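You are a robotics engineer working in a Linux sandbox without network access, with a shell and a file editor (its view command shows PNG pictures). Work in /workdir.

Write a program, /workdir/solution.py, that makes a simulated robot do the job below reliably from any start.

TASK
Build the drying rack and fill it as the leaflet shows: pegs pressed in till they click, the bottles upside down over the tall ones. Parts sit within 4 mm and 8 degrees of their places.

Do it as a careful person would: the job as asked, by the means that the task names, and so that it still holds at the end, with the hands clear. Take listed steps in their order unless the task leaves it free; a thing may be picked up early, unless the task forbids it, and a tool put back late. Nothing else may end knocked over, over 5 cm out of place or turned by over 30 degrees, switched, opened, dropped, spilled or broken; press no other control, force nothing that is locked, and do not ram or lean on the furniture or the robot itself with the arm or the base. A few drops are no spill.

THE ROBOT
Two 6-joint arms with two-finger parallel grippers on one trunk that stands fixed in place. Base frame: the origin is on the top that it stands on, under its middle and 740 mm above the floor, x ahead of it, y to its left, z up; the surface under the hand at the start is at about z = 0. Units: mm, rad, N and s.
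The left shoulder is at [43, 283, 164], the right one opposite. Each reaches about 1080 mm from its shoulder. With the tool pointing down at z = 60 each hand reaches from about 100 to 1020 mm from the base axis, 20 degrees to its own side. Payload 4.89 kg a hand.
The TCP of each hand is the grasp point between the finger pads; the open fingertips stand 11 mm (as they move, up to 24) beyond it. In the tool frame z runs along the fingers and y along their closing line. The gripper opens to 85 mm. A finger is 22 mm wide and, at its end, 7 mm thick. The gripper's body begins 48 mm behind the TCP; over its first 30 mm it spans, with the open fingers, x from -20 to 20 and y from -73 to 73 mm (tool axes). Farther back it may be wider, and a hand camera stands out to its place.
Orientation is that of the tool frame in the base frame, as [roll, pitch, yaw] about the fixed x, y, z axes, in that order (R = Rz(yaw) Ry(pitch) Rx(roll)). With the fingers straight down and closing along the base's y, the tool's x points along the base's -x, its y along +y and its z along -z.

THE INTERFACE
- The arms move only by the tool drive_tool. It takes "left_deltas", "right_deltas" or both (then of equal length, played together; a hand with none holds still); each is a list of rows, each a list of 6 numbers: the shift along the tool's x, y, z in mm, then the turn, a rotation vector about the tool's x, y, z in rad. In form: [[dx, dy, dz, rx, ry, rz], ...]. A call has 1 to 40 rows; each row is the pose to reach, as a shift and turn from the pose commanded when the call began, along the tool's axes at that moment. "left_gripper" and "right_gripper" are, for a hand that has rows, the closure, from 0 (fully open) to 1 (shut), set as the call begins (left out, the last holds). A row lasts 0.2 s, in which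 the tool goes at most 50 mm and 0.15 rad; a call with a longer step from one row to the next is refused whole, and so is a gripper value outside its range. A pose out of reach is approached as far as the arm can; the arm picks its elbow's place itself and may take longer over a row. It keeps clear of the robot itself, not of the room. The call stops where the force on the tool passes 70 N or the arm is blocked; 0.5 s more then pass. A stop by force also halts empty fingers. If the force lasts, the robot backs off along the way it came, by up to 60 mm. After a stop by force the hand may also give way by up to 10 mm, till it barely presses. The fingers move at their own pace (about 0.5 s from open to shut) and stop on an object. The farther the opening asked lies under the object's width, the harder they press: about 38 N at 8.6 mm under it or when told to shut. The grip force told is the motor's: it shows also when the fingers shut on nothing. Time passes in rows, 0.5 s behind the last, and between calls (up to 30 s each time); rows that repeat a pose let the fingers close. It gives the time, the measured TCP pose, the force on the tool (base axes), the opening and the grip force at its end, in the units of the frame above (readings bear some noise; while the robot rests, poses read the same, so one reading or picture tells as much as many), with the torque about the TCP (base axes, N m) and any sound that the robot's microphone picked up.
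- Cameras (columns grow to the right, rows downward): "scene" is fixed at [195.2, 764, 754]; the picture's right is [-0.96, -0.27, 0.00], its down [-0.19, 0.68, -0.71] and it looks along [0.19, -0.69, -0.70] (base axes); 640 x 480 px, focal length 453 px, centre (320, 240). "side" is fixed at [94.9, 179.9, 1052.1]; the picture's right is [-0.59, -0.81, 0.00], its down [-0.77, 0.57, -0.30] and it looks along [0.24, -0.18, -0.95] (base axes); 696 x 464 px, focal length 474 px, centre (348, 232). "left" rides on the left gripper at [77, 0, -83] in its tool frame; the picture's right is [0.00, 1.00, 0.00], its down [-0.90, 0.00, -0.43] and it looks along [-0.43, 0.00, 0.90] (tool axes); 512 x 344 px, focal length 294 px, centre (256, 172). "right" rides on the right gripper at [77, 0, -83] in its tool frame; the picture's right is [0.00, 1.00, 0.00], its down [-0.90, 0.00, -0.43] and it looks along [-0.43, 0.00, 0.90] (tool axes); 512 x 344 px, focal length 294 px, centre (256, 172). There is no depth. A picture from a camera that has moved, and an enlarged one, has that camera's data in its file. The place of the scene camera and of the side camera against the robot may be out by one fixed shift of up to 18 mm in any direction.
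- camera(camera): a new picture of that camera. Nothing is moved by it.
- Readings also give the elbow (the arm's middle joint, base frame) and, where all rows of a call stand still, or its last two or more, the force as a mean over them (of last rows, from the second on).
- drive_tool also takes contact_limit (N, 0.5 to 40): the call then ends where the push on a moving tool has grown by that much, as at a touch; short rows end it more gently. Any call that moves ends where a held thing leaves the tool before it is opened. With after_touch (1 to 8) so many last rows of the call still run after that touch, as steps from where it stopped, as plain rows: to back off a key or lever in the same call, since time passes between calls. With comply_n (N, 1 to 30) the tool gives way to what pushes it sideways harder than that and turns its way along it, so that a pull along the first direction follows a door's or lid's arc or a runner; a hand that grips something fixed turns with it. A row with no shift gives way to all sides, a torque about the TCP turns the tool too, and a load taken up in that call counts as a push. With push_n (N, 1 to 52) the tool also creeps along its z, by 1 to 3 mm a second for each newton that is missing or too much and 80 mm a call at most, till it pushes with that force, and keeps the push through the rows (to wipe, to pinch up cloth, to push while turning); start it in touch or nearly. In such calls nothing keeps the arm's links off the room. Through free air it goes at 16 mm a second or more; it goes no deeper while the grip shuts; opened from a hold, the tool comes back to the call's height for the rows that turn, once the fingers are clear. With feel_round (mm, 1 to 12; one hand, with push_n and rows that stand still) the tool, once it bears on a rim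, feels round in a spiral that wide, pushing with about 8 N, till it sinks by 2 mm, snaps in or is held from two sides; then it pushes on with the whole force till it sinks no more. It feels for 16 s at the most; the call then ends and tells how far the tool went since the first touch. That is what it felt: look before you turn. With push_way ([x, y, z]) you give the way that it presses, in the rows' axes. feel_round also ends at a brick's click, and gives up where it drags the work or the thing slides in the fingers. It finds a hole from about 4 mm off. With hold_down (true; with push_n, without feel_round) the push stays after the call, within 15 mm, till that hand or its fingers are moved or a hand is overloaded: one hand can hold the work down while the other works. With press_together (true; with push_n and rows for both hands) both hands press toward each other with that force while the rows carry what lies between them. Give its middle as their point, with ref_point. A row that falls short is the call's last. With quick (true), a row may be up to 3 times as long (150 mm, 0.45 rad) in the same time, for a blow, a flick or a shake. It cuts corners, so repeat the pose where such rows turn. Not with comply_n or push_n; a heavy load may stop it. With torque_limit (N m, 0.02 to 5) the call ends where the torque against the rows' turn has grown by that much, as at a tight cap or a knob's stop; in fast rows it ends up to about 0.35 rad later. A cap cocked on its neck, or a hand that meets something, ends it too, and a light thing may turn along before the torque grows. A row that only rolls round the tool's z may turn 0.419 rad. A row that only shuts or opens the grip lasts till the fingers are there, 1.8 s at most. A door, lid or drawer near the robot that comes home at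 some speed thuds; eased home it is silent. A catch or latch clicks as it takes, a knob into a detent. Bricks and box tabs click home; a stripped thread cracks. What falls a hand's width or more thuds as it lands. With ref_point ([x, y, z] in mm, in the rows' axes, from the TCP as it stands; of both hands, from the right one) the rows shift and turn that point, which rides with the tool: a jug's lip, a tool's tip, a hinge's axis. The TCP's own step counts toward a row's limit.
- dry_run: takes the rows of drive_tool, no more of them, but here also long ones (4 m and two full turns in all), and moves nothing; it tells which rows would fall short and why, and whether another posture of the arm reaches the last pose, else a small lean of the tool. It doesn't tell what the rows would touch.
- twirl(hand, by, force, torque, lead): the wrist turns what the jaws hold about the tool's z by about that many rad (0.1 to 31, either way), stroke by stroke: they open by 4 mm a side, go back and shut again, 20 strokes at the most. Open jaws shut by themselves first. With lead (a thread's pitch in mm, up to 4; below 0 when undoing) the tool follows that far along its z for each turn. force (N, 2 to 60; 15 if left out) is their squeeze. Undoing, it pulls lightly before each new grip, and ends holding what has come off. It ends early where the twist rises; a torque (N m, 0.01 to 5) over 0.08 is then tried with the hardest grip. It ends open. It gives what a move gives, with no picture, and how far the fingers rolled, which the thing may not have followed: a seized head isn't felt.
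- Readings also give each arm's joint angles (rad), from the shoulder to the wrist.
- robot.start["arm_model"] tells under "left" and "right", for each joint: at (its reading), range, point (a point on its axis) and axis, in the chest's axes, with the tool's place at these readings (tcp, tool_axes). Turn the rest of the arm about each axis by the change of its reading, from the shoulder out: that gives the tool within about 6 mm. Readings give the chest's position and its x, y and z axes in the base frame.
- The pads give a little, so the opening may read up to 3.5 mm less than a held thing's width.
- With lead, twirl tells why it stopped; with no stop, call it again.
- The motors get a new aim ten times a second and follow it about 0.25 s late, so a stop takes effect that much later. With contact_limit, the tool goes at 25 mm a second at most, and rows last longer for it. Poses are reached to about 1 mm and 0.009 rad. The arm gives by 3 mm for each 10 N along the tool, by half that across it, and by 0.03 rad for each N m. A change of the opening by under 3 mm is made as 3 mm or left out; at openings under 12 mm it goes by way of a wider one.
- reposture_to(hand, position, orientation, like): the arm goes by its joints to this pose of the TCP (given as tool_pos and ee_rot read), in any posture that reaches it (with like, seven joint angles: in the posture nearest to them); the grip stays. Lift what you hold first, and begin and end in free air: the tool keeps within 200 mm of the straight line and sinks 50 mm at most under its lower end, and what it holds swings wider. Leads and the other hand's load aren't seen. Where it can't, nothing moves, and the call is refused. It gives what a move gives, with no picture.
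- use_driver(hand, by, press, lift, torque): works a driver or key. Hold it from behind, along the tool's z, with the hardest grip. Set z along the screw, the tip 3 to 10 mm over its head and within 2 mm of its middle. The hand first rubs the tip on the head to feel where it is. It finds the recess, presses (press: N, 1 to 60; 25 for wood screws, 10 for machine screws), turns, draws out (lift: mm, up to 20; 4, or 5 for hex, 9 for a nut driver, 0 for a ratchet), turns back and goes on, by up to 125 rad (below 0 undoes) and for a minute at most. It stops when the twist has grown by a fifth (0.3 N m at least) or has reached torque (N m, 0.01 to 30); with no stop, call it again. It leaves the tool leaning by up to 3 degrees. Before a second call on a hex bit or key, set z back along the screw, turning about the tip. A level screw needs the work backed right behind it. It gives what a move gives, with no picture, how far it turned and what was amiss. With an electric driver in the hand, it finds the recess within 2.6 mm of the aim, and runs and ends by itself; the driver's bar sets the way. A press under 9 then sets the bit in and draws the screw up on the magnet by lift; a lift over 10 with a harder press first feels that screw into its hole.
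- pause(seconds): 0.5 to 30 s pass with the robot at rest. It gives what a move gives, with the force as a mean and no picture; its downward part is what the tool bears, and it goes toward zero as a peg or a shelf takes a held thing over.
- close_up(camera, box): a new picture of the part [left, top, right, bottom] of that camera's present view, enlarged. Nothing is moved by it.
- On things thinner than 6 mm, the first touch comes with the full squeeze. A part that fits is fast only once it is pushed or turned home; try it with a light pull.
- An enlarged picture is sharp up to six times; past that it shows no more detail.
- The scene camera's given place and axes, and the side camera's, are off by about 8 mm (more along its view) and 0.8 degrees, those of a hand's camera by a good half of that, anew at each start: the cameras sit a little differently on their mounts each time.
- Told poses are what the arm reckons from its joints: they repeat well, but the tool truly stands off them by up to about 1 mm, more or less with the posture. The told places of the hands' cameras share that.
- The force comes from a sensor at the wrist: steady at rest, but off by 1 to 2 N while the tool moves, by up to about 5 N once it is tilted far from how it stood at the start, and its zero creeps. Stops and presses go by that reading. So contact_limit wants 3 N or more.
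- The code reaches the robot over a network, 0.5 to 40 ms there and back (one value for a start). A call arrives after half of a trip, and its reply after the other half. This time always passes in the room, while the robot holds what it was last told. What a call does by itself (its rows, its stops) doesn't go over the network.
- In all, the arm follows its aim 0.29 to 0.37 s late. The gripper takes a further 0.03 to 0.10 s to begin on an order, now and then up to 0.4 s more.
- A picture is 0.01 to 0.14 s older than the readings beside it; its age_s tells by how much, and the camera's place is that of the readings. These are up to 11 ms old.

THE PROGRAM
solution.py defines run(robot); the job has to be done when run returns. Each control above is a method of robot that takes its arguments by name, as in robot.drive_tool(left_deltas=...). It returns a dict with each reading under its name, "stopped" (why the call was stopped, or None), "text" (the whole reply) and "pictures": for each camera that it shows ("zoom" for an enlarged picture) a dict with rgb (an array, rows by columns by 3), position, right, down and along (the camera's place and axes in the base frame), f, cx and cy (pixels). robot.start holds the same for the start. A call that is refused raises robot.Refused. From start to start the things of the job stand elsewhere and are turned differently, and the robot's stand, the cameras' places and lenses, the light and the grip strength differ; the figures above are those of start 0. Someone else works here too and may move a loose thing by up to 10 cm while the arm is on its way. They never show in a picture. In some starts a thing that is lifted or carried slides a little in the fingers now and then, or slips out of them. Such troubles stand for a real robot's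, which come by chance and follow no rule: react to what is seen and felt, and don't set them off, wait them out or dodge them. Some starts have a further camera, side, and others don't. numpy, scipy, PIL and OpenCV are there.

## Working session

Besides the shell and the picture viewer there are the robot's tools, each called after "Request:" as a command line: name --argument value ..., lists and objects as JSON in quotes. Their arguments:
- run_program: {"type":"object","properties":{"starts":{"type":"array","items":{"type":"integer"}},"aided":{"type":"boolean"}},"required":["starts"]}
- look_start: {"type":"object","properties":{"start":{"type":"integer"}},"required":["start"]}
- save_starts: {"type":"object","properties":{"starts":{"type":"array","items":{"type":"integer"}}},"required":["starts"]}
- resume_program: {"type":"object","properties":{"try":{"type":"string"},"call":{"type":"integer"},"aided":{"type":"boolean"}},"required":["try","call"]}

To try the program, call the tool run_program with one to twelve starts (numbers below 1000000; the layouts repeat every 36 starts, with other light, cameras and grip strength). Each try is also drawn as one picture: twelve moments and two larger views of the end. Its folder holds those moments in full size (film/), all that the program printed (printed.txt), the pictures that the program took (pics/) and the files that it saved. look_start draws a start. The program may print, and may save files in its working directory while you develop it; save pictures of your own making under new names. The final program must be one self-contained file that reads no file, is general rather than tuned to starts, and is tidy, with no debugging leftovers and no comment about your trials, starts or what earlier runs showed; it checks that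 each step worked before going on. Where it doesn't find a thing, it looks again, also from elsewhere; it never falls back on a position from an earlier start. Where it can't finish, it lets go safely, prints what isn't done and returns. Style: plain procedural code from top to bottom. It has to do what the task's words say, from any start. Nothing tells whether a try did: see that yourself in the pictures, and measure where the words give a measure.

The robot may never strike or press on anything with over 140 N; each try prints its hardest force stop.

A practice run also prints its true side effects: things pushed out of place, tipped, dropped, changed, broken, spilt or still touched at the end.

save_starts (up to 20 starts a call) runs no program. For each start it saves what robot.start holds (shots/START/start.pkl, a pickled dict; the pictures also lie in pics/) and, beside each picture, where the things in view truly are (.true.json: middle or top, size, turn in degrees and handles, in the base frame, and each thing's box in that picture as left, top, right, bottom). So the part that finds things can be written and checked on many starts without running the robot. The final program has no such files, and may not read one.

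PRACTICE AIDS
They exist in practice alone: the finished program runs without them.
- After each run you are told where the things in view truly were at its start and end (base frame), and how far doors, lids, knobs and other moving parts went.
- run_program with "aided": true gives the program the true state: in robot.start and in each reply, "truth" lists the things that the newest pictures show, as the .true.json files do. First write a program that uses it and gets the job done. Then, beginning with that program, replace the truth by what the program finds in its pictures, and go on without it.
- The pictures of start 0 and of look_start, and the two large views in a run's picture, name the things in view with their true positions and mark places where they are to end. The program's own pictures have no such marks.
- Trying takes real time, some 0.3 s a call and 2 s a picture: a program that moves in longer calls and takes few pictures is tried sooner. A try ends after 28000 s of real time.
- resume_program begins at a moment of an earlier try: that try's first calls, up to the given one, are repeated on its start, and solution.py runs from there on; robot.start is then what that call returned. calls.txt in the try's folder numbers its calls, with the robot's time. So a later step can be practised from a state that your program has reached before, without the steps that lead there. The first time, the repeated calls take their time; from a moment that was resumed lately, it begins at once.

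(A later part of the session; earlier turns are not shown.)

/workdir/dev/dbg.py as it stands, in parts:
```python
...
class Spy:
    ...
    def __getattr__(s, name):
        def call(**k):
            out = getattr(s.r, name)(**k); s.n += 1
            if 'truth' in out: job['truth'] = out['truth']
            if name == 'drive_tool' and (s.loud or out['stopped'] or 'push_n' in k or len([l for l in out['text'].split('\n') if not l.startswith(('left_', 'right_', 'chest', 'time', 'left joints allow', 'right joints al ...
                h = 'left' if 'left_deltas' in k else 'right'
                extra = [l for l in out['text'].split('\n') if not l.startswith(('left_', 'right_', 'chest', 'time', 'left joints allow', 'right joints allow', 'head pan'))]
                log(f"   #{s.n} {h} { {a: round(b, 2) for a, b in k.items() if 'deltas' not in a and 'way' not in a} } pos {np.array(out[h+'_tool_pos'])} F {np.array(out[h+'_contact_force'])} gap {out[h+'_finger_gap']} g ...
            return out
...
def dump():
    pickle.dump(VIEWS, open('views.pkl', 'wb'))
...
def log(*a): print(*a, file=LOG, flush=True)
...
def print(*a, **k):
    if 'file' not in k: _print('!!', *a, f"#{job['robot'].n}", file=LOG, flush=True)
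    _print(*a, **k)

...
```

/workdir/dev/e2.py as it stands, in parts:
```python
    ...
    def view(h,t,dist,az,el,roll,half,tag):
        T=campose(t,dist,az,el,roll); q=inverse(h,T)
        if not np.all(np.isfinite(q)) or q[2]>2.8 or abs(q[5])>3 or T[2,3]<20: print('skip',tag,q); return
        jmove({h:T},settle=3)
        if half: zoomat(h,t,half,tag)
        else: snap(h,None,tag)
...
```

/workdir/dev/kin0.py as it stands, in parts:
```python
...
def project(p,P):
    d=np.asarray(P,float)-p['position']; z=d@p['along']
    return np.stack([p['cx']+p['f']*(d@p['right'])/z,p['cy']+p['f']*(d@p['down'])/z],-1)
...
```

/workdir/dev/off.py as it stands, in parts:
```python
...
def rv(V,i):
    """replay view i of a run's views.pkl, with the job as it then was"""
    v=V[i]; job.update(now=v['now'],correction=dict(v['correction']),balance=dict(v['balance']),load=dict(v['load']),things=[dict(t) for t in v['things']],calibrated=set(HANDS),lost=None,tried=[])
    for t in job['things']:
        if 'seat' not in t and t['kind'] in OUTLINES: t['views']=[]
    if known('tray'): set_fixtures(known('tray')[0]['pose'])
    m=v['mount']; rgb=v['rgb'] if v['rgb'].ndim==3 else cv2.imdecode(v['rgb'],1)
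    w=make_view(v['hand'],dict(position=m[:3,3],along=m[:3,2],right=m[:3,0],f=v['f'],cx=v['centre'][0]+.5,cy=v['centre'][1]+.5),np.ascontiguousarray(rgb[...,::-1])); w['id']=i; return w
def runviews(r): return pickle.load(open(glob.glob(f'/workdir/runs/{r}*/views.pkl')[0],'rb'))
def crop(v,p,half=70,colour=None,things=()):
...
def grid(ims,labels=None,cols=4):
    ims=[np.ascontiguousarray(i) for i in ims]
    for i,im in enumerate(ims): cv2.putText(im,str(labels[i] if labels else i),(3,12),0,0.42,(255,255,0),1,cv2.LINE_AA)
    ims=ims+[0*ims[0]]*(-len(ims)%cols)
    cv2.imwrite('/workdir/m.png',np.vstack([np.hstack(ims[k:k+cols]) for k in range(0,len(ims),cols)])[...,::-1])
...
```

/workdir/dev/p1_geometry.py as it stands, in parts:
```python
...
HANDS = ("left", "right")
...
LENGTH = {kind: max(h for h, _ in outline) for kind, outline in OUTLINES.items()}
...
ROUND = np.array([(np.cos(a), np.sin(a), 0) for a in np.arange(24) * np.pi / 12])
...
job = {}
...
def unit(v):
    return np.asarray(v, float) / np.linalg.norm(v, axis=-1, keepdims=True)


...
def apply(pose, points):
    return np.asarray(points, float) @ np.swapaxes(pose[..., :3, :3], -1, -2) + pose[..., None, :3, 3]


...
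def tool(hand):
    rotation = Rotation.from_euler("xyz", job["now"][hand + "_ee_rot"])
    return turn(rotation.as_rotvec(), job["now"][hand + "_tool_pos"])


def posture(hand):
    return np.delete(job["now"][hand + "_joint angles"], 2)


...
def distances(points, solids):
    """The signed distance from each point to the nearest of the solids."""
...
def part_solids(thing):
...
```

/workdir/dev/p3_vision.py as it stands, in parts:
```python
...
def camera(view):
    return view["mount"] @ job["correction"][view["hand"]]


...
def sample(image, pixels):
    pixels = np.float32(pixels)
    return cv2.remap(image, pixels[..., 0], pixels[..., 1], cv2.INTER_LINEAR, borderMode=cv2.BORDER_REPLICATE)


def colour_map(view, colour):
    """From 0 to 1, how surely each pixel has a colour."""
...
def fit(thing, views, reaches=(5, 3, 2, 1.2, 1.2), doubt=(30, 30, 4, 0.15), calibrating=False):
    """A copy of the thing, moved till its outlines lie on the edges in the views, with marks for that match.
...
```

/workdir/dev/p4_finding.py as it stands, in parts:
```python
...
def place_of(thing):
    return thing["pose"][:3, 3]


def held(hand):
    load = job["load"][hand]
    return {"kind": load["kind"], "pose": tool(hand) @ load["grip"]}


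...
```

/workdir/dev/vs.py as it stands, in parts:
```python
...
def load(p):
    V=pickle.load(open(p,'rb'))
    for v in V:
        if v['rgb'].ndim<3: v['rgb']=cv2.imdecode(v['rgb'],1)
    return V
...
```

View /workdir/m.png

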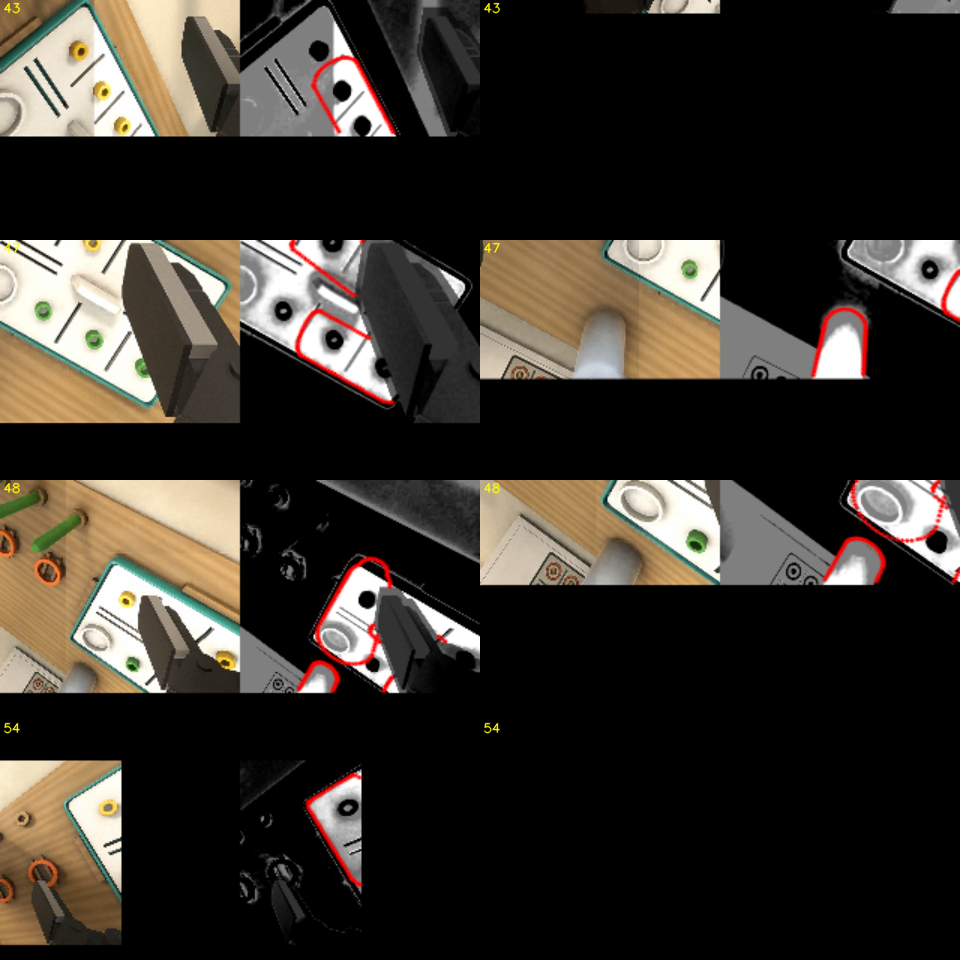

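```bash
cd /workdir; cat > /tmp/a.py <<'E'
exec(open('/workdir/dev/off.py').read())
V=runviews('031_start7')
for i in (35,36,37,38):
    v=rv(V,i); print(i,V[i]['call'],v['hand'],posture('right'),job['now'].get('chest position'))
    print('   ',[(t['name'],t['centre'],t.get('tilt')) for t in V[i]['truth'] if t['centre'][1]<-150])
v=rv(V,36)
for t in job['things']:
    if place_of(t)[1]<-100: print(t['kind'], place_of(t), t['pose'][:3,2], round(t.get('match',0),2), t.get('seat'))
a=rv(V,36)['rgb']; b=rv(V,37)['rgb']
cv2.imwrite('m.png',cv2.resize(np.hstack([a,b]),None,fx=.6,fy=.6)[...,::-1])
E
python3 /tmp/a.py; sed -n '203,206p;212,215p' runs/031_start7/calls.txt | cut -c1-200; grep -n "leant" runs/0*/log.txt | cut -c1-220 | head -20
```

```text
35 186 right [0.84 0.16 1.81 1.97 1.57 0.06] [0.1, -0.0, 164.0]
    [('small blue bottle', [388.0, -272.0, 62.0], 0), ('small blue bottle', [392.0, -377.0, 62.0], 0), ('orange seal', [265.0, -200.0, 17.0], 0), ('orange seal', [265.0, -275.0, 17.0], 0), ('teal brush holder', [250.0, -396.0, 37.0], 0), ('pink neck brush', [332.0, -355.0, 70.0], 0), ('tall green peg', [180.0, -245.0, 51.0], 0), ('tall green peg', [180.0, -300.0, 51.0], 0)]
36 202 left [0.84 0.16 1.81 1.97 1.57 0.07] [0.1, -0.0, 164.0]
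    [('small blue bottle', [388.0, -272.0, 62.0], 0), ('small blue bottle', [392.0, -377.0, 62.0], 0), ('orange seal', [265.0, -200.0, 17.0], 0), ('orange seal', [265.0, -275.0, 17.0], 0), ('teal brush holder', [250.0, -396.0, 37.0], 0), ('pink neck brush', [332.0, -355.0, 70.0], 0), ('tall green peg', [180.0, -245.0, 51.0], 0), ('tall green peg', [180.0, -300.0, 51.0], 0)]
37 211 left [-2.5  -0.35  1.85  1.5   1.57  0.  ] [0.1, -0.0, 164.0]
    [('small blue bottle', [396.0, -276.0, 62.0], 0), ('small blue bottle', [401.0, -381.0, 62.0], 0), ('orange seal', [272.0, -205.0, 17.0], 0), ('orange seal', [272.0, -280.0, 17.0], 0), ('teal brush holder', [258.0, -401.0, 37.0], 0), ('pink neck brush', [341.0, -359.0, 70.0], 0), ('tall green peg', [188.0, -252.0, 51.0], 0), ('tall green peg', [199.0, -314.0, 52.0], 19)]
38 219 right [-0.29 -0.3   2.32  1.34  1.4   1.33] [0.1, -0.0, 164.0]
    [('small blue bottle', [396.0, -276.0, 62.0], 0), ('small blue bottle', [401.0, -381.0, 62.0], 0), ('orange seal', [272.0, -205.0, 17.0], 0), ('orange seal', [272.0, -280.0, 17.0], 0), ('teal brush holder', [258.0, -401.0, 37.0], 0), ('pink neck brush', [341.0, -359.0, 70.0], 0), ('tall green peg', [188.0, -252.0, 51.0], 0), ('tall green peg', [195.0, -301.0, 52.0], 12)]
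bottle [ 392.57 -376.93   62.42] [ 0. -0. -1.] 0.84 None
bottle [ 388.93 -271.89   62.57] [ 0.  0. -1.] 0.84 None
bottle [ 435.23 -125.94   62.36] [ 0.  0. -1.] 0.81 None
brush [ 332.17 -354.33   75.11] [-0.01  0.02  1.  ] 0.62 None
green peg [ 180.05 -244.9    50.63] [ 0. -0.  1.] 0.95 None
green peg [ 179.81 -299.79   50.82] [ 0. -0.  1.] 0.94 None
holder [ 249.99 -395.84   37.25] [-0.    0.01  1.  ] 0.64 None
seal [ 265.66 -275.16   15.97] [-0.03  0.01  1.  ] 0.88 None
seal [ 265.06 -200.21   17.28] [-0.01 -0.01  1.  ] 0.85 None
203 211.9 s drive_tool
204 214.6 s drive_tool
205 220.6 s drive_tool
206 223.3 s drive_tool
212 237.6 s drive_tool
213 242.1 s drive_tool
214 248.2 s drive_tool
215 249.5 s drive_tool
runs/029_start7/log.txt:80:   #206 right {} pos [-137.  -732.2  349.1] F [ 0.2 -0.3 -0.3] gap 85.2 grip 0.0 | the right upper arm leant on something, up to 7 N
runs/029_start7/log.txt:103:   #247 right {'right_gripper': 0.0} pos [ 256.  -390.9  341.3] F [-0.9 -0.9  0.1] gap 85.2 grip 0.0 | the right upper arm leant on something, up to 14 N
runs/031_start7/log.txt:81:   #205 right {} pos [ 112.5 -728.   323.6] F [ 0.  -1.3 -0.3] gap 20.4 grip 0.1 | the right upper arm leant on something, up to 19 N
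runs/031_start7/log.txt:86:   #213 right {'right_gripper': 0.0} pos [ 339.7 -511.7  456. ] F [-2.2 -0.9  3.8] gap 85.2 grip 0.0 | the right upper arm leant on something, up to 72 N / hardest press of base, trunk or arm s
runs/031_start7/log.txt:90:   #214 right {'right_gripper': 0.0} pos [ 262.6 -303.7  156.4] F [ 0.4 -0.7 -2. ] gap 85.2 grip 0.2 | the right upper arm leant on something, up to 15 N / hardest press of base, trunk or arm s
```

View /workdir/m.png

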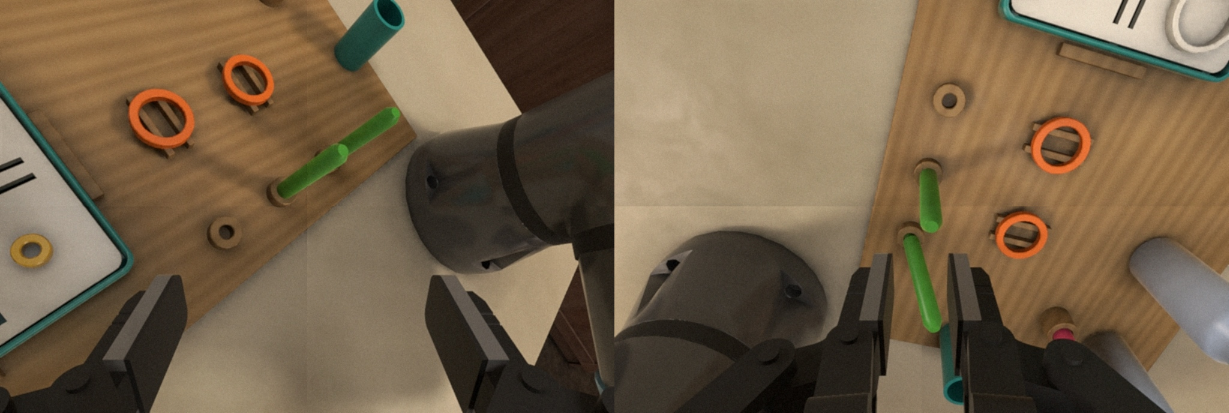

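```bash
cd /workdir; cat dev/t8.py | head -40; cat > /tmp/a.py <<'E'
import json,glob,numpy as np
for s in range(36):
    T={}
    for f in glob.glob(f'/workdir/shots/{s}/pics/*.true.json')+glob.glob(f'/workdir/shots/{s}/*.true.json'):
        d=json.load(open(f)); d=d if isinstance(d,list) else d.get('things',d)
        for t in d:
            c=t.get('centre') or t.get('middle') or t.get('top')
            T[(t['name'],tuple(c))]=t
    out=[]
    for (n,c),t in T.items():
        if c[2]>45 and 'leaf' not in n:
            for sg in (1,-1):
                r=np.hypot(c[0]-60,c[1]-sg*420)
                if r<260: out.append(f"{n.split()[-1]}{'L' if sg>0 else ''} r{r:.0f} pan{np.arctan2(-sg*(c[1]-sg*420),c[0]-60)-np.pi/2:.2f}")
    print(s,sorted(out))
E
python3 /tmp/a.py
```

```text
exec(open('/workdir/dev/off.py').read())
from truth import truth
SIGN=int(sys.argv[2]) if len(sys.argv)>2 else 1
def world(s,stage):
    reset(); job['now']={}
    for h in HANDS:
        T=forward(h,PARKED[0])[0]; job['now'].update({h+'_tool_pos':T[:3,3],h+'_ee_rot':Rotation.from_matrix(T[:3,:3]).as_euler('xyz'),h+'_joint angles':np.insert(PARKED[0],2,0),h+'_finger_gap':85.})
    T=truth(s); seal=max([t['centre'] for t in T if 'seal' in t['name']],key=lambda c:c[1]); tp=frame([seal[0]+5,seal[1]+180,0])
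    tray={'kind':'tray','pose':tp}; set_fixtures(tp); leaf={'kind':'leaflet','pose':tp@frame(LEAFLET_MIDDLE,LEAFLET_FACING)}
    job['things']=[tray,leaf,{'kind':'deck','pose':shifted(tp,23.6*Z)}]
    for t in T:
        kind=next((k for k in ('holder','bottle','collar','seal','brush','green peg','yellow peg') if k in t['name']),None)
        if kind is None: continue
        lying=t['tilt']>45; y=np.radians(t['yaw'])
        ax=np.array([-np.sin(y),np.cos(y),0])*SIGN if lying else (-Z if kind=='bottle' else Z)
        job['things'].append({'kind':kind,'pose':frame(np.array(t['centre'])+(0.5*Z if lying else 0),ax),'views':[]})
    return tp
def tgt(kind,deck,i):
    xy={'green peg':GREEN_SOCKETS,'yellow peg':YELLOW_SOCKETS,'holder':[HOLDER_SEAT],'collar':YELLOW_SOCKETS[:2],'seal':YELLOW_SOCKETS[2:],'bottle':GREEN_SOCKETS,'brush':[HOLDER_SEAT]}[kind][i]
    return deck@frame(list(xy)+[LENGTH[kind]/2+(3 if kind=='brush' else 0)])
if __name__=='__main__':
  print(forward('right',PARKED[0])[0][:3,3],{k:len(grips(k)[0]) for k in OUTLINES})
  for s in eval(sys.argv[1]):
    world(s,0); deck=known('deck')[0]['pose']; out=[]
    for kind in ('green peg','yellow peg','holder','collar','seal','bottle','brush'):
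        for i,t in enumerate(known(kind)):
            t0=time.time(); w=plan(t,tgt(kind,deck,i)); dt=time.time()-t0
            if w is None: out.append(f'{kind[:3]} NONE {place_of(t)}')
            else:
                lean=angle(w['pose'][:3,2],-Z); m=w.get('meeting')
                out.append(f"{kind[:3]} {w['hand'][0]}{w['use'][0]}{lean:.0f}"+(f"/{angle(m['grip'][:3,2],-Z):.0f}" if m else '')+('t' if w['opening']<WIDTH[kind]+6 else '')+('' if np.allclose(w['parked'],PARKED[0]) else 'P')+(f' {dt:.1f}s' if dt>1.5 else ''))
            forget(t); job['things'].append({'kind':kind,'pose':tgt(kind,deck,i)})
    print(s,'; '.join(out),flush=True)
import resource; print('MB',resource.getrusage(0).ru_maxrss/1e3)
0 []
1 ['peg r208 pan-0.96', 'peg r244 pan-0.77']
2 ['peg r240 pan-0.79']
3 ['peg r208 pan-0.96', 'peg r244 pan-0.77']
4 []
5 ['peg r208 pan-0.96', 'peg r244 pan-0.77']
6 ['peg r240 pan-0.79']
7 ['peg r170 pan-0.79', 'peg r212 pan-0.60', 'peg r259 pan-0.48']
8 ['peg r208 pan-0.96', 'peg r244 pan-0.77']
9 []
10 ['peg r171 pan-1.45', 'peg r186 pan-1.16', 'peg r214 pan-0.92']
11 ['peg r208 pan-0.96', 'peg r244 pan-0.77']
12 []
13 []
14 ['peg r208 pan-0.96', 'peg r244 pan-0.77']
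15 ['peg r208 pan-0.96', 'peg r244 pan-0.77']
16 ['peg r208 pan-0.96', 'peg r244 pan-0.77']
17 []
18 ['peg r240 pan-0.79']
19 ['peg r208 pan-0.96', 'peg r244 pan-0.77']
20 ['peg r208 pan-0.96', 'peg r244 pan-0.77']
21 ['peg r208 pan-0.96', 'peg r244 pan-0.77']
22 ['peg r208 pan-0.96', 'peg r244 pan-0.77']
23 []
24 ['peg r208 pan-0.96', 'peg r244 pan-0.77']
25 ['peg r208 pan-0.96', 'peg r244 pan-0.77']
26 []
27 ['peg r170 pan-0.79', 'peg r212 pan-0.60', 'peg r259 pan-0.48']
28 ['peg r208 pan-0.96', 'peg r244 pan-0.77']
29 ['peg r208 pan-0.96', 'peg r244 pan-0.77']
30 ['peg r208 pan-0.96', 'peg r244 pan-0.77']
31 ['peg r208 pan-0.96', 'peg r244 pan-0.77']
32 ['peg r240 pan-0.79']
33 []
34 []
35 ['peg r208 pan-0.96', 'peg r244 pan-0.77']
```

```bash
cd /workdir; sed -i 's/| cut -c1-200/| sed "s# *\\/\\? *hardest press[^\/]*\/ stops so far: [0-9]*##" | grep -v "{\\(.[a-z]*_gripper.: [0-9.]*\\)\\?} pos.*| *$" | cut -c1-200/' lg.sh; cat lg.sh; ./lg.sh 031_start7 1 2000 | grep -v "scan v" | grep -B22 -m1 "v\[90, 91\]" | cut -c1-170; cat > /tmp/a.py <<'E'
exec(open('/workdir/dev/off.py').read())
V=runviews('031_start7')
ims=[];lab=[]
for i in (88,89,90,91,92,94,95,97):
    v=rv(V,i); h=[held(x) for x in HANDS if job['load'][x]]
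    ims.append(crop(v,place_of(h[0]),50 if i not in (92,97) else 130,'yellow',h)); lab.append(i)
    print(i,place_of(h[0]),[(t['name'][:12],t['centre'],t.get('tilt')) for t in V[i]['truth'] if 'deck' in t['name'] or 'yellow' in t['name'] and t['centre'][2]>100])
grid([cv2.resize(i,None,fx=1.5,fy=1.5) for i in ims],lab,2)
E
python3 /tmp/a.py
```

```text
#!/bin/bash
# lg.sh run from to
grep -v "^look_round" runs/$1*/log.txt | sed 's/  */ /g; s/\[ /[/g; s/ \]/]/g; s/stopped in row [0-9]* ([a-z]* hand): //' | cut -c1-200 | grep -n "" | sed -n "$2,$3p"
384: #502 left {} pos [372.3 169.4 86.6] F [0.4 0. -0.1] gap 21.6 grip 0.1 | hardest press of base, trunk or arm so far: 60 N / stops so far: 1
385: #503 left {'contact_limit': 5.0} pos [371.4 169.3 32.1] F [0.5 -0.4 0.1] gap 21.6 grip 0.0 | hardest press of base, trunk or arm so far: 60 N / stops so far: 1
386: #504 left {'left_gripper': 1.0} pos [371.4 169.3 32.1] F [0.4 -0.3 0.3] gap 12.8 grip 31.8 | hardest press of base, trunk or arm so far: 60 N / stops so far: 1
387: close left True err [0.32 -0.44 -0.19] gap 12.8 grip 31.8 F [0.4, -0.3, 0.3]
388: #505 left {} pos [370.7 170.3 147.6] F [0.7 -0.3 -0.2] gap 12.8 grip 32.3 | hardest press of base, trunk or arm so far: 60 N / stops so far: 1
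389:hand_over ['left'] #505 t709
390: #506 left {} pos [361.3 163.1 268.4] F [1. -0.2 0.] gap 12.8 grip 32.4 | hardest press of base, trunk or arm so far: 60 N / stops so far: 1
391: #507 right {'right_gripper': 0.73} pos [278.1 141.5 337.7] F [1.2 0.4 1.3] gap 24.0 grip 0.1 | hardest press of base, trunk or arm so far: 60 N / stops so far: 1
392: fit find_in_hand yellow peg v[88, 89] [344.15 157.1 260.96] d[0.22 0.19 0.89] 1.4deg m0.80 s0.52 
393: #510 right {} pos [289.7 143.8 328.4] F [0.9 0.5 1.4] gap 24.0 grip 0.1 | hardest press of base, trunk or arm so far: 60 N / stops so far: 1
394: #511 right {} pos [290.6 144.7 328.8] F [0.4 1.2 1.1] gap 24.0 grip 0.1 | hardest press of base, trunk or arm so far: 60 N / stops so far: 1
395: #512 right {} pos [290.8 143.8 327.5] F [0.9 1.2 1.2] gap 24.0 grip 0.1 | hardest press of base, trunk or arm so far: 60 N / stops so far: 1
396: #513 right {} pos [289.6 143.7 328.6] F [0.7 0.8 1.] gap 24.0 grip 0.0 | hardest press of base, trunk or arm so far: 60 N / stops so far: 1
397: #514 right {'contact_limit': 5.0} pos [324.3 153. 285.6] F [0.7 0.8 1.2] gap 24.0 grip 0.1 | hardest press of base, trunk or arm so far: 60 N / stops so far: 1
398: #515 right {'right_gripper': 1.0} pos [324.3 153. 285.6] F [0.5 0.5 1.4] gap 12.4 grip 31.9 | hardest press of base, trunk or arm so far: 60 N / stops so far: 1
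399: close right True err [-0.65 -0.08 0.3] gap 12.4 grip 31.9 F [0.5, 0.5, 1.4]
400: #516 left {'left_gripper': 0.73} pos [361.3 163. 268.4] F [0.8 -0.5 0.2] gap 23.6 grip 0.2 | hardest press of base, trunk or arm so far: 60 N / stops so far: 1
401: #517 left {} pos [410.8 181.5 313.9] F [1.1 0.6 0.] gap 23.6 grip 0.0 | hardest press of base, trunk or arm so far: 60 N / stops so far: 1
402:put ['right', (-42, -27)] #517 t730
403: #518 right {} pos [231.4 -53.5 196.5] F [-0.3 -0.3 0.] gap 12.4 grip 32.1 | hardest press of base, trunk or arm so far: 60 N / stops so far: 1
404: fit check_grip yellow peg v[90] [231.33 -54.62 164.61] d[-0.19 -0.37 0.01] 3.4deg m0.71 s0.46 
405: #520 left {'left_gripper': 0.0} pos [336.3 -9.2 213.9] F [1.7 0.7 0.5] gap 85.2 grip 0.0 | hardest press of base, trunk or arm so far: 60 N / stops so far: 1
406: fit find_in_hand yellow peg v[90, 91] [231.27 -54.3 164.27] d[-0.05 -0.05 -0.24] 4.0deg m0.77 s0.53 
88 [343.93 156.91 260.08] [('white peg de', [273.0, -27.0, 36.0], 0), ('short yellow', [344.0, 157.0, 260.0], 41)]
89 [343.93 156.91 260.08] [('white peg de', [273.0, -27.0, 36.0], 0), ('short yellow', [344.0, 157.0, 260.0], 41)]
90 [231.52 -54.25 164.61] [('white peg de', [273.0, -27.0, 36.0], 0), ('short yellow', [232.0, -54.0, 163.0], 2)]
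91 [231.32 -54.25 164.51] [('white peg de', [273.0, -27.0, 36.0], 0), ('short yellow', [231.0, -54.0, 163.0], 2)]
92 [231.32 -54.3  164.27] [('white peg de', [273.0, -27.0, 36.0], 0), ('short yellow', [231.0, -54.0, 163.0], 2)]
94 [231.12 -57.57 163.96] [('white peg de', [258.0, -28.0, 45.0], 7), ('short yellow', [231.0, -57.0, 164.0], 5)]
95 [231.12 -57.67 163.96] [('white peg de', [258.0, -28.0, 45.0], 7), ('short yellow', [231.0, -57.0, 164.0], 5)]
97 [231.13 -48.07 163.41] [('white peg de', [258.0, -28.0, 45.0], 7), ('short yellow', [231.0, -48.0, 162.0], 1)]sed: -e expression #1, char 31: unknown option to 's'
```

View /workdir/m.png

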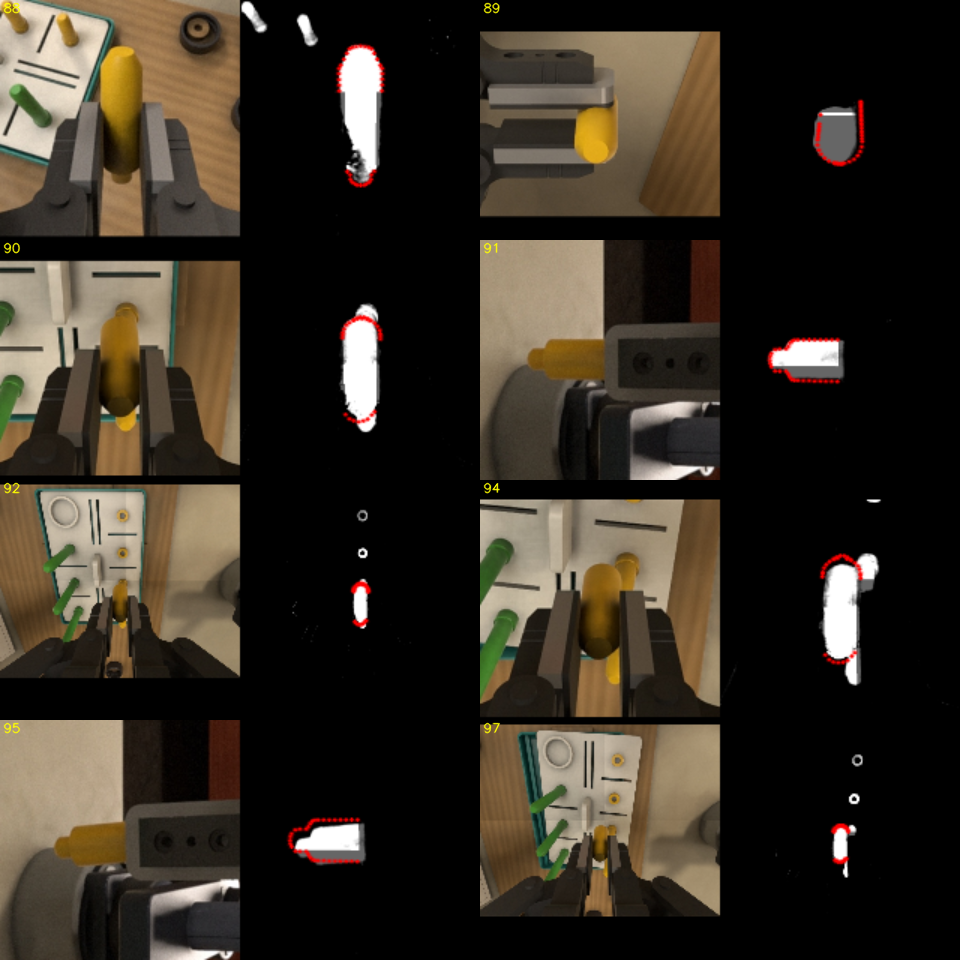

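```bash
cd /workdir; cat > lg.sh <<'E'
#!/bin/bash
# lg.sh run from to
grep -v "^look_round" runs/$1*/log.txt | sed -E 's/  */ /g; s/\[ /[/g; s/ \]/]/g; s/stopped in row [0-9]* \([a-z]* hand\): //; s@hardest press of[^/]*/ stops so far: [0-9]*@@' | grep -Ev "\{(.[a-z]*_gripper.: [0-9.]*|.contact_limit.: [0-9.]*)?\} pos.*\| *$" | cut -c1-200 | grep -n "" | sed -n "$2,$3p"
E
sed -i "s/'right joints allow', 'head pan'))/'right joints allow', 'head pan', 'hardest press', 'stops so far'))/g" dev/dbg.py
./lg.sh 031_start7 1 2000 | grep -v "scan v" | sed -n '/deck has come out/,$p' | grep -v "fit take\|fit find_in\|survey" | head -32 | cut -c1-150; cat dev/pegs.py; python3 dev/pegs.py 031
```

```text
315:!! Trouble: the deck has come out of the tray. #604
316:lay_aside ['right'] #604 t872
317: let go at [369.57 175.17 23.96] tilt 50.1 lean 46 F [0.5, 0.3, 3.8]
320: fit is_seated deck v[107] [270.89 -21.63 23.6] d[1.14 -1.65 -0.] 0.0deg m0.16 s0.43 
321: seated deck (0, 0) False
322:take ['deck', (0, 0)] #621 t906
323: plan deck [259.68 -33.31 32.59] z[0.1 0.06 0.99] m0.83: left lay aside lean 7 pitch 0 grip [0. 1.8 33.18] open 16.4
324: fit measure_tray tray v[108] [272.26 -26.01 0.] d[2.5 -6.03 -0.] 0.0deg m0.64 s0.56 
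326: plan deck [259.55 -33.63 32.29] z[0.11 0.06 0.99] m0.82: left lay aside lean 7 pitch 0 grip [0. 1.8 33.18] open 16.4
332: close left True err [0.15 0.62 -0.1] gap 8.0 grip 31.8 F [0.9, 0.1, 0.2]
333:lay_aside ['left'] #652 t935
334: #654 left {'contact_limit': 4} pos [410.6 326.6 44.7] F [0.2 0.3 0.5] gap 8.0 grip 31.7 |  / touch
335: let go at [411.69 326.38 11.41] tilt 0.2 lean 0 F [0.2, 0.3, 0.5]
338:take ['deck', (0, 0)] #662 t953
339: plan deck [412.48 325.99 12.91] z[0. -0.01 1.] m0.73: left lay aside lean 0 pitch 0 grip [0. 1.8 33.18] open 16.4
340: fit measure_tray tray v[114] [274.58 -26.34 0.] d[2.33 -0.34 0.] 0.0deg m0.95 s0.98 
342: plan deck [412.55 326.28 11.2] z[0. 0. 1.] m0.84: left lay aside lean 0 pitch 0 grip [0. 1.8 33.18] open 16.4
348: close left True err [-0.6 -0.12 -0.64] gap 8.0 grip 32.2 F [0.8, -0.3, 0.6]
349:lay_aside ['left'] #693 t984
350: #695 left {'contact_limit': 4} pos [414.3 0.9 142.] F [0.5 -0.4 -1.7] gap 8.0 grip 31.2 |  / touch
351: let go at [416.35 1.43 108.19] tilt 0.3 lean 0 F [0.5, -0.4, -1.7]
355: fit is_seated deck v[121] [275.11 -26.24 23.6] d[0.53 0.1 -0.] 0.0deg m0.14 s0.97 
356: seated deck (0, 0) False
357:take ['deck', (0, 0)] #713 t1003
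358: plan deck [421.29 -19.7 22.59] z[-0.04 0. 1.] m0.74: left lay aside lean 2 pitch 0 grip [0. 1.8 33.18] open 16.4
359: fit measure_tray tray v[122] [274. -26.26 0.] d[-0.58 0.09 0.] 0.0deg m0.96 s1.00 
361: plan deck [421.7 -20.06 22.11] z[-0.04 0. 1.] m0.82: left lay aside lean 2 pitch 0 grip [0. 1.8 33.18] open 16.4
367: close left True err [-0.26 0.29 -0.01] gap 8.0 grip 31.4 F [0.4, 0.6, 0.1]
368:lay_aside ['left'] #740 t1026
369: #742 left {'contact_limit': 4} pos [411.7 73.5 71.5] F [0.8 -0.3 -2.3] gap 8.0 grip 31.9 |  / touch
370: let go at [413.37 73.83 38.32] tilt 0.3 lean 0 F [0.8, -0.3, -2.3]
376: fit is_seated deck v[131] [273.62 -25.95 23.6] d[-0.38 0.3 0.] 0.0deg m0.11 s0.86 
import re,sys,glob
for f in sorted(sum([glob.glob(f'/workdir/runs/{r}*/log.txt') for r in sys.argv[1:]],[])):
    L=open(f).read().split('\n'); kind=None; seq=[]
    for l in L:
        m=re.search(r'fit check_grip (\w+ peg|holder)',l)
        if m: kind=m.group(1); seq=[]
        if l.startswith('put') : kind=None
        m=re.search(r"#\d+ (\w+) (\{.*?\}) pos \[\s*([-\d.]+)\s+([-\d.]+)\s+([-\d.]+)\s*\]",l)
        if m and kind: 
            o=eval(m.group(2))
            if 'contact_limit' in o or 'push_n' in o: seq.append((('T' if 'contact_limit' in o else 'f' if 'feel_round' in o else str(o['push_n']))+('*' if 'snap' in l else ''),float(m.group(5)),float(m.group(3)),float(m.group(4))))
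        m=re.search(r'let go at \[\s*([-\d.]+)\s+([-\d.]+)\s+([-\d.]+)\s*\].*lean (\d+)',l)
        if m and kind and seq:
            off=seq[-1][1]-float(m.group(3)); home=23.56+{'green peg':43,'yellow peg':24,'holder':30.75}[kind]
            print(f.split('/')[-2][:11].ljust(11),kind[:3],'L'+m.group(4),' '.join(f"{a}:{z-off-home:.1f}" for a,z,x,y in seq), f"dxy {seq[-1][2]-seq[0][2]:.1f} {seq[-1][3]-seq[0][3]:.1f}"); kind=None
031_start19 gre L1 T:7.2 10:6.3 10:6.1 17:4.2 24*:0.6 14:0.7 3:0.5 dxy -1.2 -2.1
031_start19 gre L2 T:6.2 10:5.5 17:4.8 24*:0.8 14:0.8 3:0.8 dxy -0.8 -0.1
031_start19 gre L0 T:9.0 10:8.9 10:8.9 14:8.9 f:5.5 3:5.5 20:5.1 3:5.2 17:5.0 24:4.5 31*:0.7 14:0.8 3:1.3 dxy -2.0 1.1
031_start19 yel L1 T:5.9 10:4.3 17*:0.4 14:0.4 3:0.5 dxy -0.2 -0.2
031_start19 yel L0 T:6.0 10:4.9 17:4.2 24*:0.2 14:0.3 3:0.3 dxy -0.3 0.7
031_start19 yel L0 T:6.0 10:5.1 17:4.2 24*:-0.2 14:-0.1 3:0.3 dxy 0.0 0.4
031_start19 yel L1 T:6.1 10:5.2 17:4.2 24*:0.5 14:0.5 3:0.8 dxy 0.0 -0.2
031_start19 hol L56 T:0.6 dxy 0.0 0.0
031_start2  gre L0 T:10.1 10:10.0 10:9.1 14:7.8 17:7.5 24*:3.0 14:3.1 3:2.8 dxy -2.9 -1.4
031_start2  gre L0 T:7.7 10:7.6 10:7.5 14:6.2 17:5.6 24:4.4 31*:0.6 14:0.7 3:0.5 dxy -1.5 -1.2
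031_start2  gre L1 T:6.2 10:6.1 10:6.0 14:5.4 17:4.9 24:3.9 31*:0.2 14:0.3 3:0.3 dxy -1.0 -1.8
031_start2  yel L1 T:7.4 10:7.3 10:7.2 14:7.1 f:5.2 3:5.2 20:4.7 3:4.8 17:4.7 24:4.3 31*:-0.5 14:-0.4 3:0.0 dxy 0.3 -0.3
031_start2  yel L0 T:8.7 10:7.9 10:7.1 17:6.6 24:4.9 31*:-0.6 14:-0.5 3:-0.4 dxy -0.6 -1.3
031_start2  yel L1 T:8.6 10:8.5 10:8.5 14:8.4 f:5.7 3:5.7 20:3.8 3:3.8 17:3.7 24*:0.4 14:0.5 3:0.5 dxy 1.3 -1.8
031_start2  yel L1 T:7.1 10:6.9 10:6.3 14:5.9 17:5.2 24:3.9 31*:-0.1 14:0.0 3:0.3 dxy -0.1 -0.7
031_start2  hol L15 T:0.6 dxy 0.0 0.0
031_start33 gre L0 T:5.4 10:3.5 17*:-0.4 14:-0.4 3:-0.1 dxy -1.3 0.0
031_start33 gre L0 T:5.8 10:4.8 17:1.6 24*:0.0 14:0.0 3:0.2 dxy -0.2 -1.2
031_start33 gre L2 T:5.1 10:3.5 17*:-0.3 14:-0.4 3:-0.3 dxy 0.2 -0.5
031_start33 yel L1 T:6.7 10:5.8 17:4.3 24*:-0.2 14:-0.3 3:-0.2 dxy -0.3 -0.6
031_start33 yel L29 T:6.6 10:4.6 17*:1.5 14:1.5 3:1.6 dxy 0.0 0.2
031_start33 yel L0 T:6.9 10:6.2 10:6.1 14:5.9 17:4.6 24:3.9 31*:-4.7 14:-4.7 3:-4.7 dxy 0.0 -0.8
031_start33 yel L1 T:6.3 10:5.8 17:4.3 24*:0.2 14:0.1 3:0.0 dxy 0.1 -0.4
031_start33 hol L0 T:0.2 dxy 0.0 0.0
031_start4  gre L30 T:6.9 10:4.5 17*:0.3 14:0.3 3:0.5 dxy -0.4 -1.1
031_start4  gre L14 T:5.0 10:3.9 17:2.9 24*:-1.1 14:-1.0 3:-0.9 dxy -0.8 -0.4
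031_start4  gre L0 T:6.0 10:4.3 17*:0.2 14:0.1 3:0.2 dxy -0.4 -0.2
031_start4  yel L1 T:7.4 10:5.4 17:4.3 24*:0.7 14:0.7 3:0.8 dxy -0.5 -0.7
031_start7  gre L0 T:6.3 10:4.6 17:4.1 24*:0.2 14:0.3 3:0.3 dxy -0.4 -0.3
031_start7  gre L0 T:6.1 10:4.3 17*:0.6 14:0.6 3:0.5 dxy -0.7 0.1
031_start7  gre L0 T:4.6 10:3.1 17*:-0.8 14:-0.8 3:-0.5 dxy -0.7 -1.0
031_start7  yel L0 T:7.9 10:5.8 17:5.3 24*:1.5 14:1.5 3:1.7 dxy -1.0 -1.1
031_start7  yel L1 T:8.6 10:6.4 17:4.7 24*:1.4 14:1.4 3:1.5 dxy -0.2 -1.0
031_start7  yel L46 T:-23.6 dxy 0.0 0.0
031_start9  gre L0 T:5.2 10:4.2 17*:-0.2 14:-0.2 3:0.0 dxy -0.2 -0.6
031_start9  gre L0 T:6.7 10:5.4 17:4.2 24*:0.1 14:0.2 3:0.4 dxy -1.0 -0.8
031_start9  gre L1 T:7.6 10:7.6 10:7.2 14:6.4 17:5.5 24:4.1 31*:0.2 14:0.3 3:0.4 dxy -2.2 -1.3
031_start9  yel L0 T:8.7 10:8.3 10:7.3 17:6.1 24*:2.2 14:2.2 3:2.3 dxy -2.2 1.4
031_start9  yel L0 T:7.1 10:7.0 10:6.0 17:4.2 24*:-0.1 14:-0.0 3:-0.0 dxy -0.7 0.3
031_start9  yel L30 T:7.1 10:5.0 17:4.0 24*:0.1 14:0.2 3:0.6 dxy -0.4 -0.4
031_start9  yel L0 T:8.4 10:8.4 10:8.3 14:8.5 f:5.5 3:5.7 20:4.0 3:4.3 17:4.2 24:3.3 31*:-1.6 14:-1.5 3:-1.4 dxy -1.8 1.7
031_start9  hol L0 T:6.9 f:-1.3 3:-1.1 dxy 0.4 -0.6
```

```bash
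cd /workdir; cat > /tmp/a.py <<'E'
exec(open('/workdir/dev/off.py').read())
import re
R=[]
for f in sorted(glob.glob('/workdir/runs/031*/log.txt')):
    V=pickle.load(open(f.replace('log.txt','views.pkl'),'rb')); st={}
    for l in open(f):
        m=re.search(r'fit check_grip (\w+ peg) v\[(\d+)\]',l)
        if m: st={'kind':m.group(1),'v':int(m.group(2))}
        m=re.search(r'fit refit_deck deck v\[(\d+)\]',l)
        if m and st and 'aim' not in st: st['w']=int(m.group(1))
        m=re.search(r'aim \[([^\]]*)\]',l)
        if m and st: st['aim']=np.array(m.group(1).split(),float)
        m=re.search(r"push_n.*pos \[([^\]]*)\] F \[([^\]]*)\]",l)
        if m and 'aim' in st: st['end']=np.array(m.group(1).split(),float); st['F']=np.array(m.group(2).split(),float); st['snap']=st.get('snap') or 'snap' in l
        if 'let go' in l and st.get('snap'):
            v=rv(V,st['v']); h=v['hand']; e=held(h); f1=fit(e,[v],(4,2,1.2,1.2),(2,2,2,0.05)); T=tool(h)
            stud=lambda t:apply(t['pose'],[-LENGTH[t['kind']]/2*Z])[0]
            g=V[st['w']]['load'][h]['grip']; e2=dict(e,pose=T@g)
            d=T[:3,:3].T@((stud(f1)-stud(e2))*[1,1,0]); err=(st['end']+0.15*st['F']-st['aim'])*[1,1,0]
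            R.append(np.r_[d[:2],(T[:3,:3].T@err)[:2],err[:2]]); print(f.split('/')[-2][4:],st['kind'][:3],h[0],'seen',d[:2].round(1),'err tool',(T[:3,:3].T@err)[:2].round(1),'base',err[:2].round(1),round(f1['match'],2)); st={}
R=np.array(R); print(R.mean(0),R.std(0)); print(np.corrcoef(R[:,0],R[:,2])[0,1],np.corrcoef(R[:,1],R[:,3])[0,1])
E
python3 /tmp/a.py
```

```text
start19 gre r seen [1.1 0.9] err tool [ 1.9 -0. ] base [-1.3 -1.4] 0.83
start19 gre r seen [0.2 1.4] err tool [0.3 1. ] base [-1.1  0.3] 0.83
start19 gre l seen [ 0.2 -0.1] err tool [ 1.1 -0.1] base [-0.8  0.7] 0.74
start19 yel r seen [-0.3  1.2] err tool [-0.2 -0.2] base [0.1 0.2] 0.83
start19 yel l seen [ 0.1 -0.2] err tool [-0.  -0.1] base [-0.1  0.1] 0.65
start19 yel l seen [-0.7  0.2] err tool [ 1. -0.] base [0.7 0.7] 0.67
start19 yel r seen [-0.5  0.9] err tool [-0.3  0.2] base [0.2 0.4] 0.91
start2 gre r seen [0.7 0.4] err tool [3.2 1.3] base [-3.1 -1.3] 0.84
start2 gre r seen [ 0.8 -0. ] err tool [ 0.9 -0.2] base [-0.5 -0.7] 0.8
start2 gre r seen [0.6 0.3] err tool [ 0.7 -1.2] base [ 0.4 -1.3] 0.81
start2 yel r seen [0.2 0.6] err tool [-0.6  0. ] base [ 0.6 -0.1] 0.89
start2 yel r seen [0.3 1. ] err tool [-0.1 -0. ] base [ 0.1 -0.1] 0.91
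start2 yel r seen [0.7 0.2] err tool [-1.6  1.1] base [ 1.7 -0.8] 0.85
start2 yel r seen [0.3 0.5] err tool [-0.5  0.1] base [-0.1 -0.5] 0.75
start33 gre r seen [0.3 0.4] err tool [0.5 1.2] base [-1.3  0.1] 0.79
start33 gre r seen [0.6 1.2] err tool [ 1.4 -1.1] base [-0.1 -1.8] 0.79
start33 gre r seen [1.2 1.3] err tool [-0.1 -1.1] base [ 0.8 -0.8] 0.73
start33 yel r seen [-0.3  0.5] err tool [ 0.2 -0.2] base [-0.  -0.3] 0.89
start33 yel r seen [-0.2  0.6] err tool [-0.6  0. ] base [-0.   0.6] 0.8
start33 yel r seen [0.  0.7] err tool [0.6 0.6] base [-0.2 -0.8] 0.9
start33 yel r seen [0.2 0.6] err tool [ 0.4 -0.3] base [ 0.5 -0.1] 0.81
start4 gre r seen [ 1.2 -0.6] err tool [-0.6 -0.8] base [ 0.2 -1. ] 0.69
start4 gre r seen [ 0.3 -0.7] err tool [ 0.3 -0.5] base [-0.5 -0.3] 0.82
start4 gre r seen [ 0.4 -0.1] err tool [0.9 0.5] base [-0.9 -0.5] 0.78
start4 yel r seen [-0.6 -0.6] err tool [ 0.  -0.1] base [-0.  -0.1] 0.9
start7 gre r seen [0.5 0.1] err tool [-0.1  0.3] base [-0.1  0.3] 0.83
start7 gre l seen [0.6 0.2] err tool [ 0.5 -0.7] base [-0.8 -0.4] 0.77
start7 gre r seen [0.9 0. ] err tool [0.9 0.2] base [-0.2 -0.9] 0.69
start7 yel r seen [-0.2  0.5] err tool [ 1.7 -1. ] base [-1.4 -1.4] 0.89
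start7 yel r seen [-0.1  0.7] err tool [-0.3 -0.6] base [ 0.1 -0.7] 0.86
start9 gre r seen [ 0.4 -0.4] err tool [0.3 0. ] base [-0.2 -0.3] 0.67
start9 gre r seen [ 0.4 -0.3] err tool [ 0.8 -0. ] base [-0.6 -0.6] 0.67
start9 gre r seen [ 0.2 -0.6] err tool [2.1 0.7] base [-2.  -0.9] 0.7
start9 yel l seen [-0.4 -0.1] err tool [1.9 0.9] base [-1.9  0.9] 0.92
start9 yel r seen [ 0.1 -0.5] err tool [-0.2 -0.6] base [-0.   0.6] 0.68
start9 yel r seen [0.2 0.5] err tool [ 0.1 -0.4] base [0.4 0.1] 0.82
start9 yel l seen [0.3 0.6] err tool [ 0.8 -0.9] base [-0.9  0.8] 0.75
[ 0.27  0.31  0.47 -0.05 -0.34 -0.3 ] [0.46 0.57 0.9  0.65 0.88 0.69]
0.07510605451371337 -0.06950747980714088
```

```bash
cd /workdir; cp -r dev /tmp/dev_bak8; cat dev/ed.py; cat > /tmp/a.py <<'E'
exec(open('/workdir/dev/off.py').read())
D=[]
for f in sorted(glob.glob('/workdir/runs/0[23]*/views.pkl')):
    V=pickle.load(open(f,'rb'))
    for i,w in enumerate(V):
        if not w.get('truth') or 'balance' not in w: continue
        t=[t for t in w['truth'] if 'holder' in t['name']]
        if not t: continue
        c=np.array(t[0]['centre']); h=[x for x in V[min(i+1,len(V)-1)]['things'] if x['kind']=='holder' and np.linalg.norm(place_of(x)-c)<6]
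        if not h: continue
        m=w['mount']; l=apply(np.linalg.inv(m),[c])[0]
        if not(60<l[2]<330 and abs(l[0])<.7*l[2] and abs(l[1])<.45*l[2]): continue
        eye=apply(np.linalg.inv(h[0]['pose']),[m[:3,3]])[0]
        if abs(eye[2])<30.75+.2*np.hypot(*eye[:2]): continue
        D.append((f.split('/')[-2],i,w,{k:x for k,x in h[0].items()},t[0]))
pickle.dump(D,open('/tmp/holder.pkl','wb')); print(len(D), sum(abs(d[4]['tilt']-90)<30 for d in D))
E
python3 /tmp/a.py
```

```text
def sub(path, old, new, count=1):
    s=open(path).read()
    assert s.count(old)>=1, (path, old[:60])
    open(path,'w').write(s.replace(old,new,count))
def between(path, start, end, new):
    s=open(path).read(); i=s.index(start); j=s.index(end,i+1) if end else len(s)
    open(path,'w').write(s[:i]+new+s[j:])
P1,P2,P3,P4,P5,P6=[f'/workdir/dev/{n}.py' for n in ('p1_geometry','p2_motion','p3_vision','p4_finding','p5_planning','p6_handling')]
615 3
```

```bash
cd /workdir; cat > /tmp/a.py <<'E'
exec(open('/workdir/dev/off.py').read())
D=pickle.load(open('/tmp/holder.pkl','rb')); R=[]; ims=[]
def measure(thing,view):
    thing=fit(thing,[view],(3,2,1.2),(3,3,3,0.1))
    eye=apply(np.linalg.inv(thing["pose"]), [camera(view)[:3, 3]])[0]
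    end=np.sign(eye[2])*LENGTH["holder"]/2*Z
    pts=apply(thing["pose"], end + np.multiply.outer((11, 14.5), ROUND))
    pixels=project(view,pts)[0]
    inside,rim=sample(view["smooth"],pixels).sum(-1)+10
    teal=sample(colour_map(view,'teal'),pixels)[1]>0.5
    rays=pts[1][:,None]+unit(camera(view)[:3,3]-pts[1])[:,None]*np.geomspace(4,170,30)[:,None]
    free=(distances(rays,[s for t in job['things'] if t['kind']!='holder' for s in part_solids(t)]+[s for h in HANDS if job['load'][h] for s in part_solids(held(h))]).min(1)>0).mean()
    el=np.degrees(np.arctan2(abs(eye[2])-30.75,np.hypot(*eye[:2])))
    return np.median(np.abs(np.log(inside/rim))),np.median(np.log(rim/inside)),teal.mean(),el,np.linalg.norm(eye),thing['match'],thing['in sight'],free
for k,(run,i,w,h,t) in enumerate(D):
    closed=t['tilt']>150 or (run,i)==('031_start9',89)
    if not closed and k%2 and abs(t['tilt']-90)>30: continue
    v=rv([w],0); m=measure(h,v)
    if m[7]<.9: continue
    R.append((closed,)+m); ims.append((crop(v,place_of(h),50)[:,:160],f'{run[2:]} {i} {m[0]:.2f}'))
R=np.array(R); ok=(R[:,3]>.7)&(R[:,6]>.5)
for c in (0,1):
    for lo,hi in ((10,22),(22,40),(40,90)):
        s=(R[:,0]==c)&ok&(R[:,4]>lo)&(R[:,4]<=hi)
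        if s.any(): print(c,lo,hi,s.sum(),np.percentile(R[s,1],[0,2,10,50,90,100]),np.percentile(R[s,2],[0,2,10,50,90,100]))
print((~ok).sum())
o=[k for k in np.argsort(R[:,1]) if ok[k] and not R[k,0]][:8]+[k for k in np.argsort(-R[:,1]) if ok[k] and R[k,0]][:4]
grid([ims[k][0] for k in o],[ims[k][1] for k in o],6)
E
python3 /tmp/a.py
```

```text
0 10 22 4 [0.5  0.51 0.52 0.64 1.03 1.18] [0.5  0.51 0.52 0.64 1.03 1.18]
0 22 40 33 [0.36 0.73 1.02 1.26 1.6  1.66] [0.21 0.67 1.02 1.26 1.6  1.66]
0 40 90 109 [0.13 0.64 1.04 1.36 1.72 1.89] [0.   0.58 1.04 1.36 1.72 1.89]
1 40 90 11 [0.02 0.02 0.02 0.03 0.06 0.16] [-0.03 -0.03 -0.02 -0.01  0.02  0.05]
104
```

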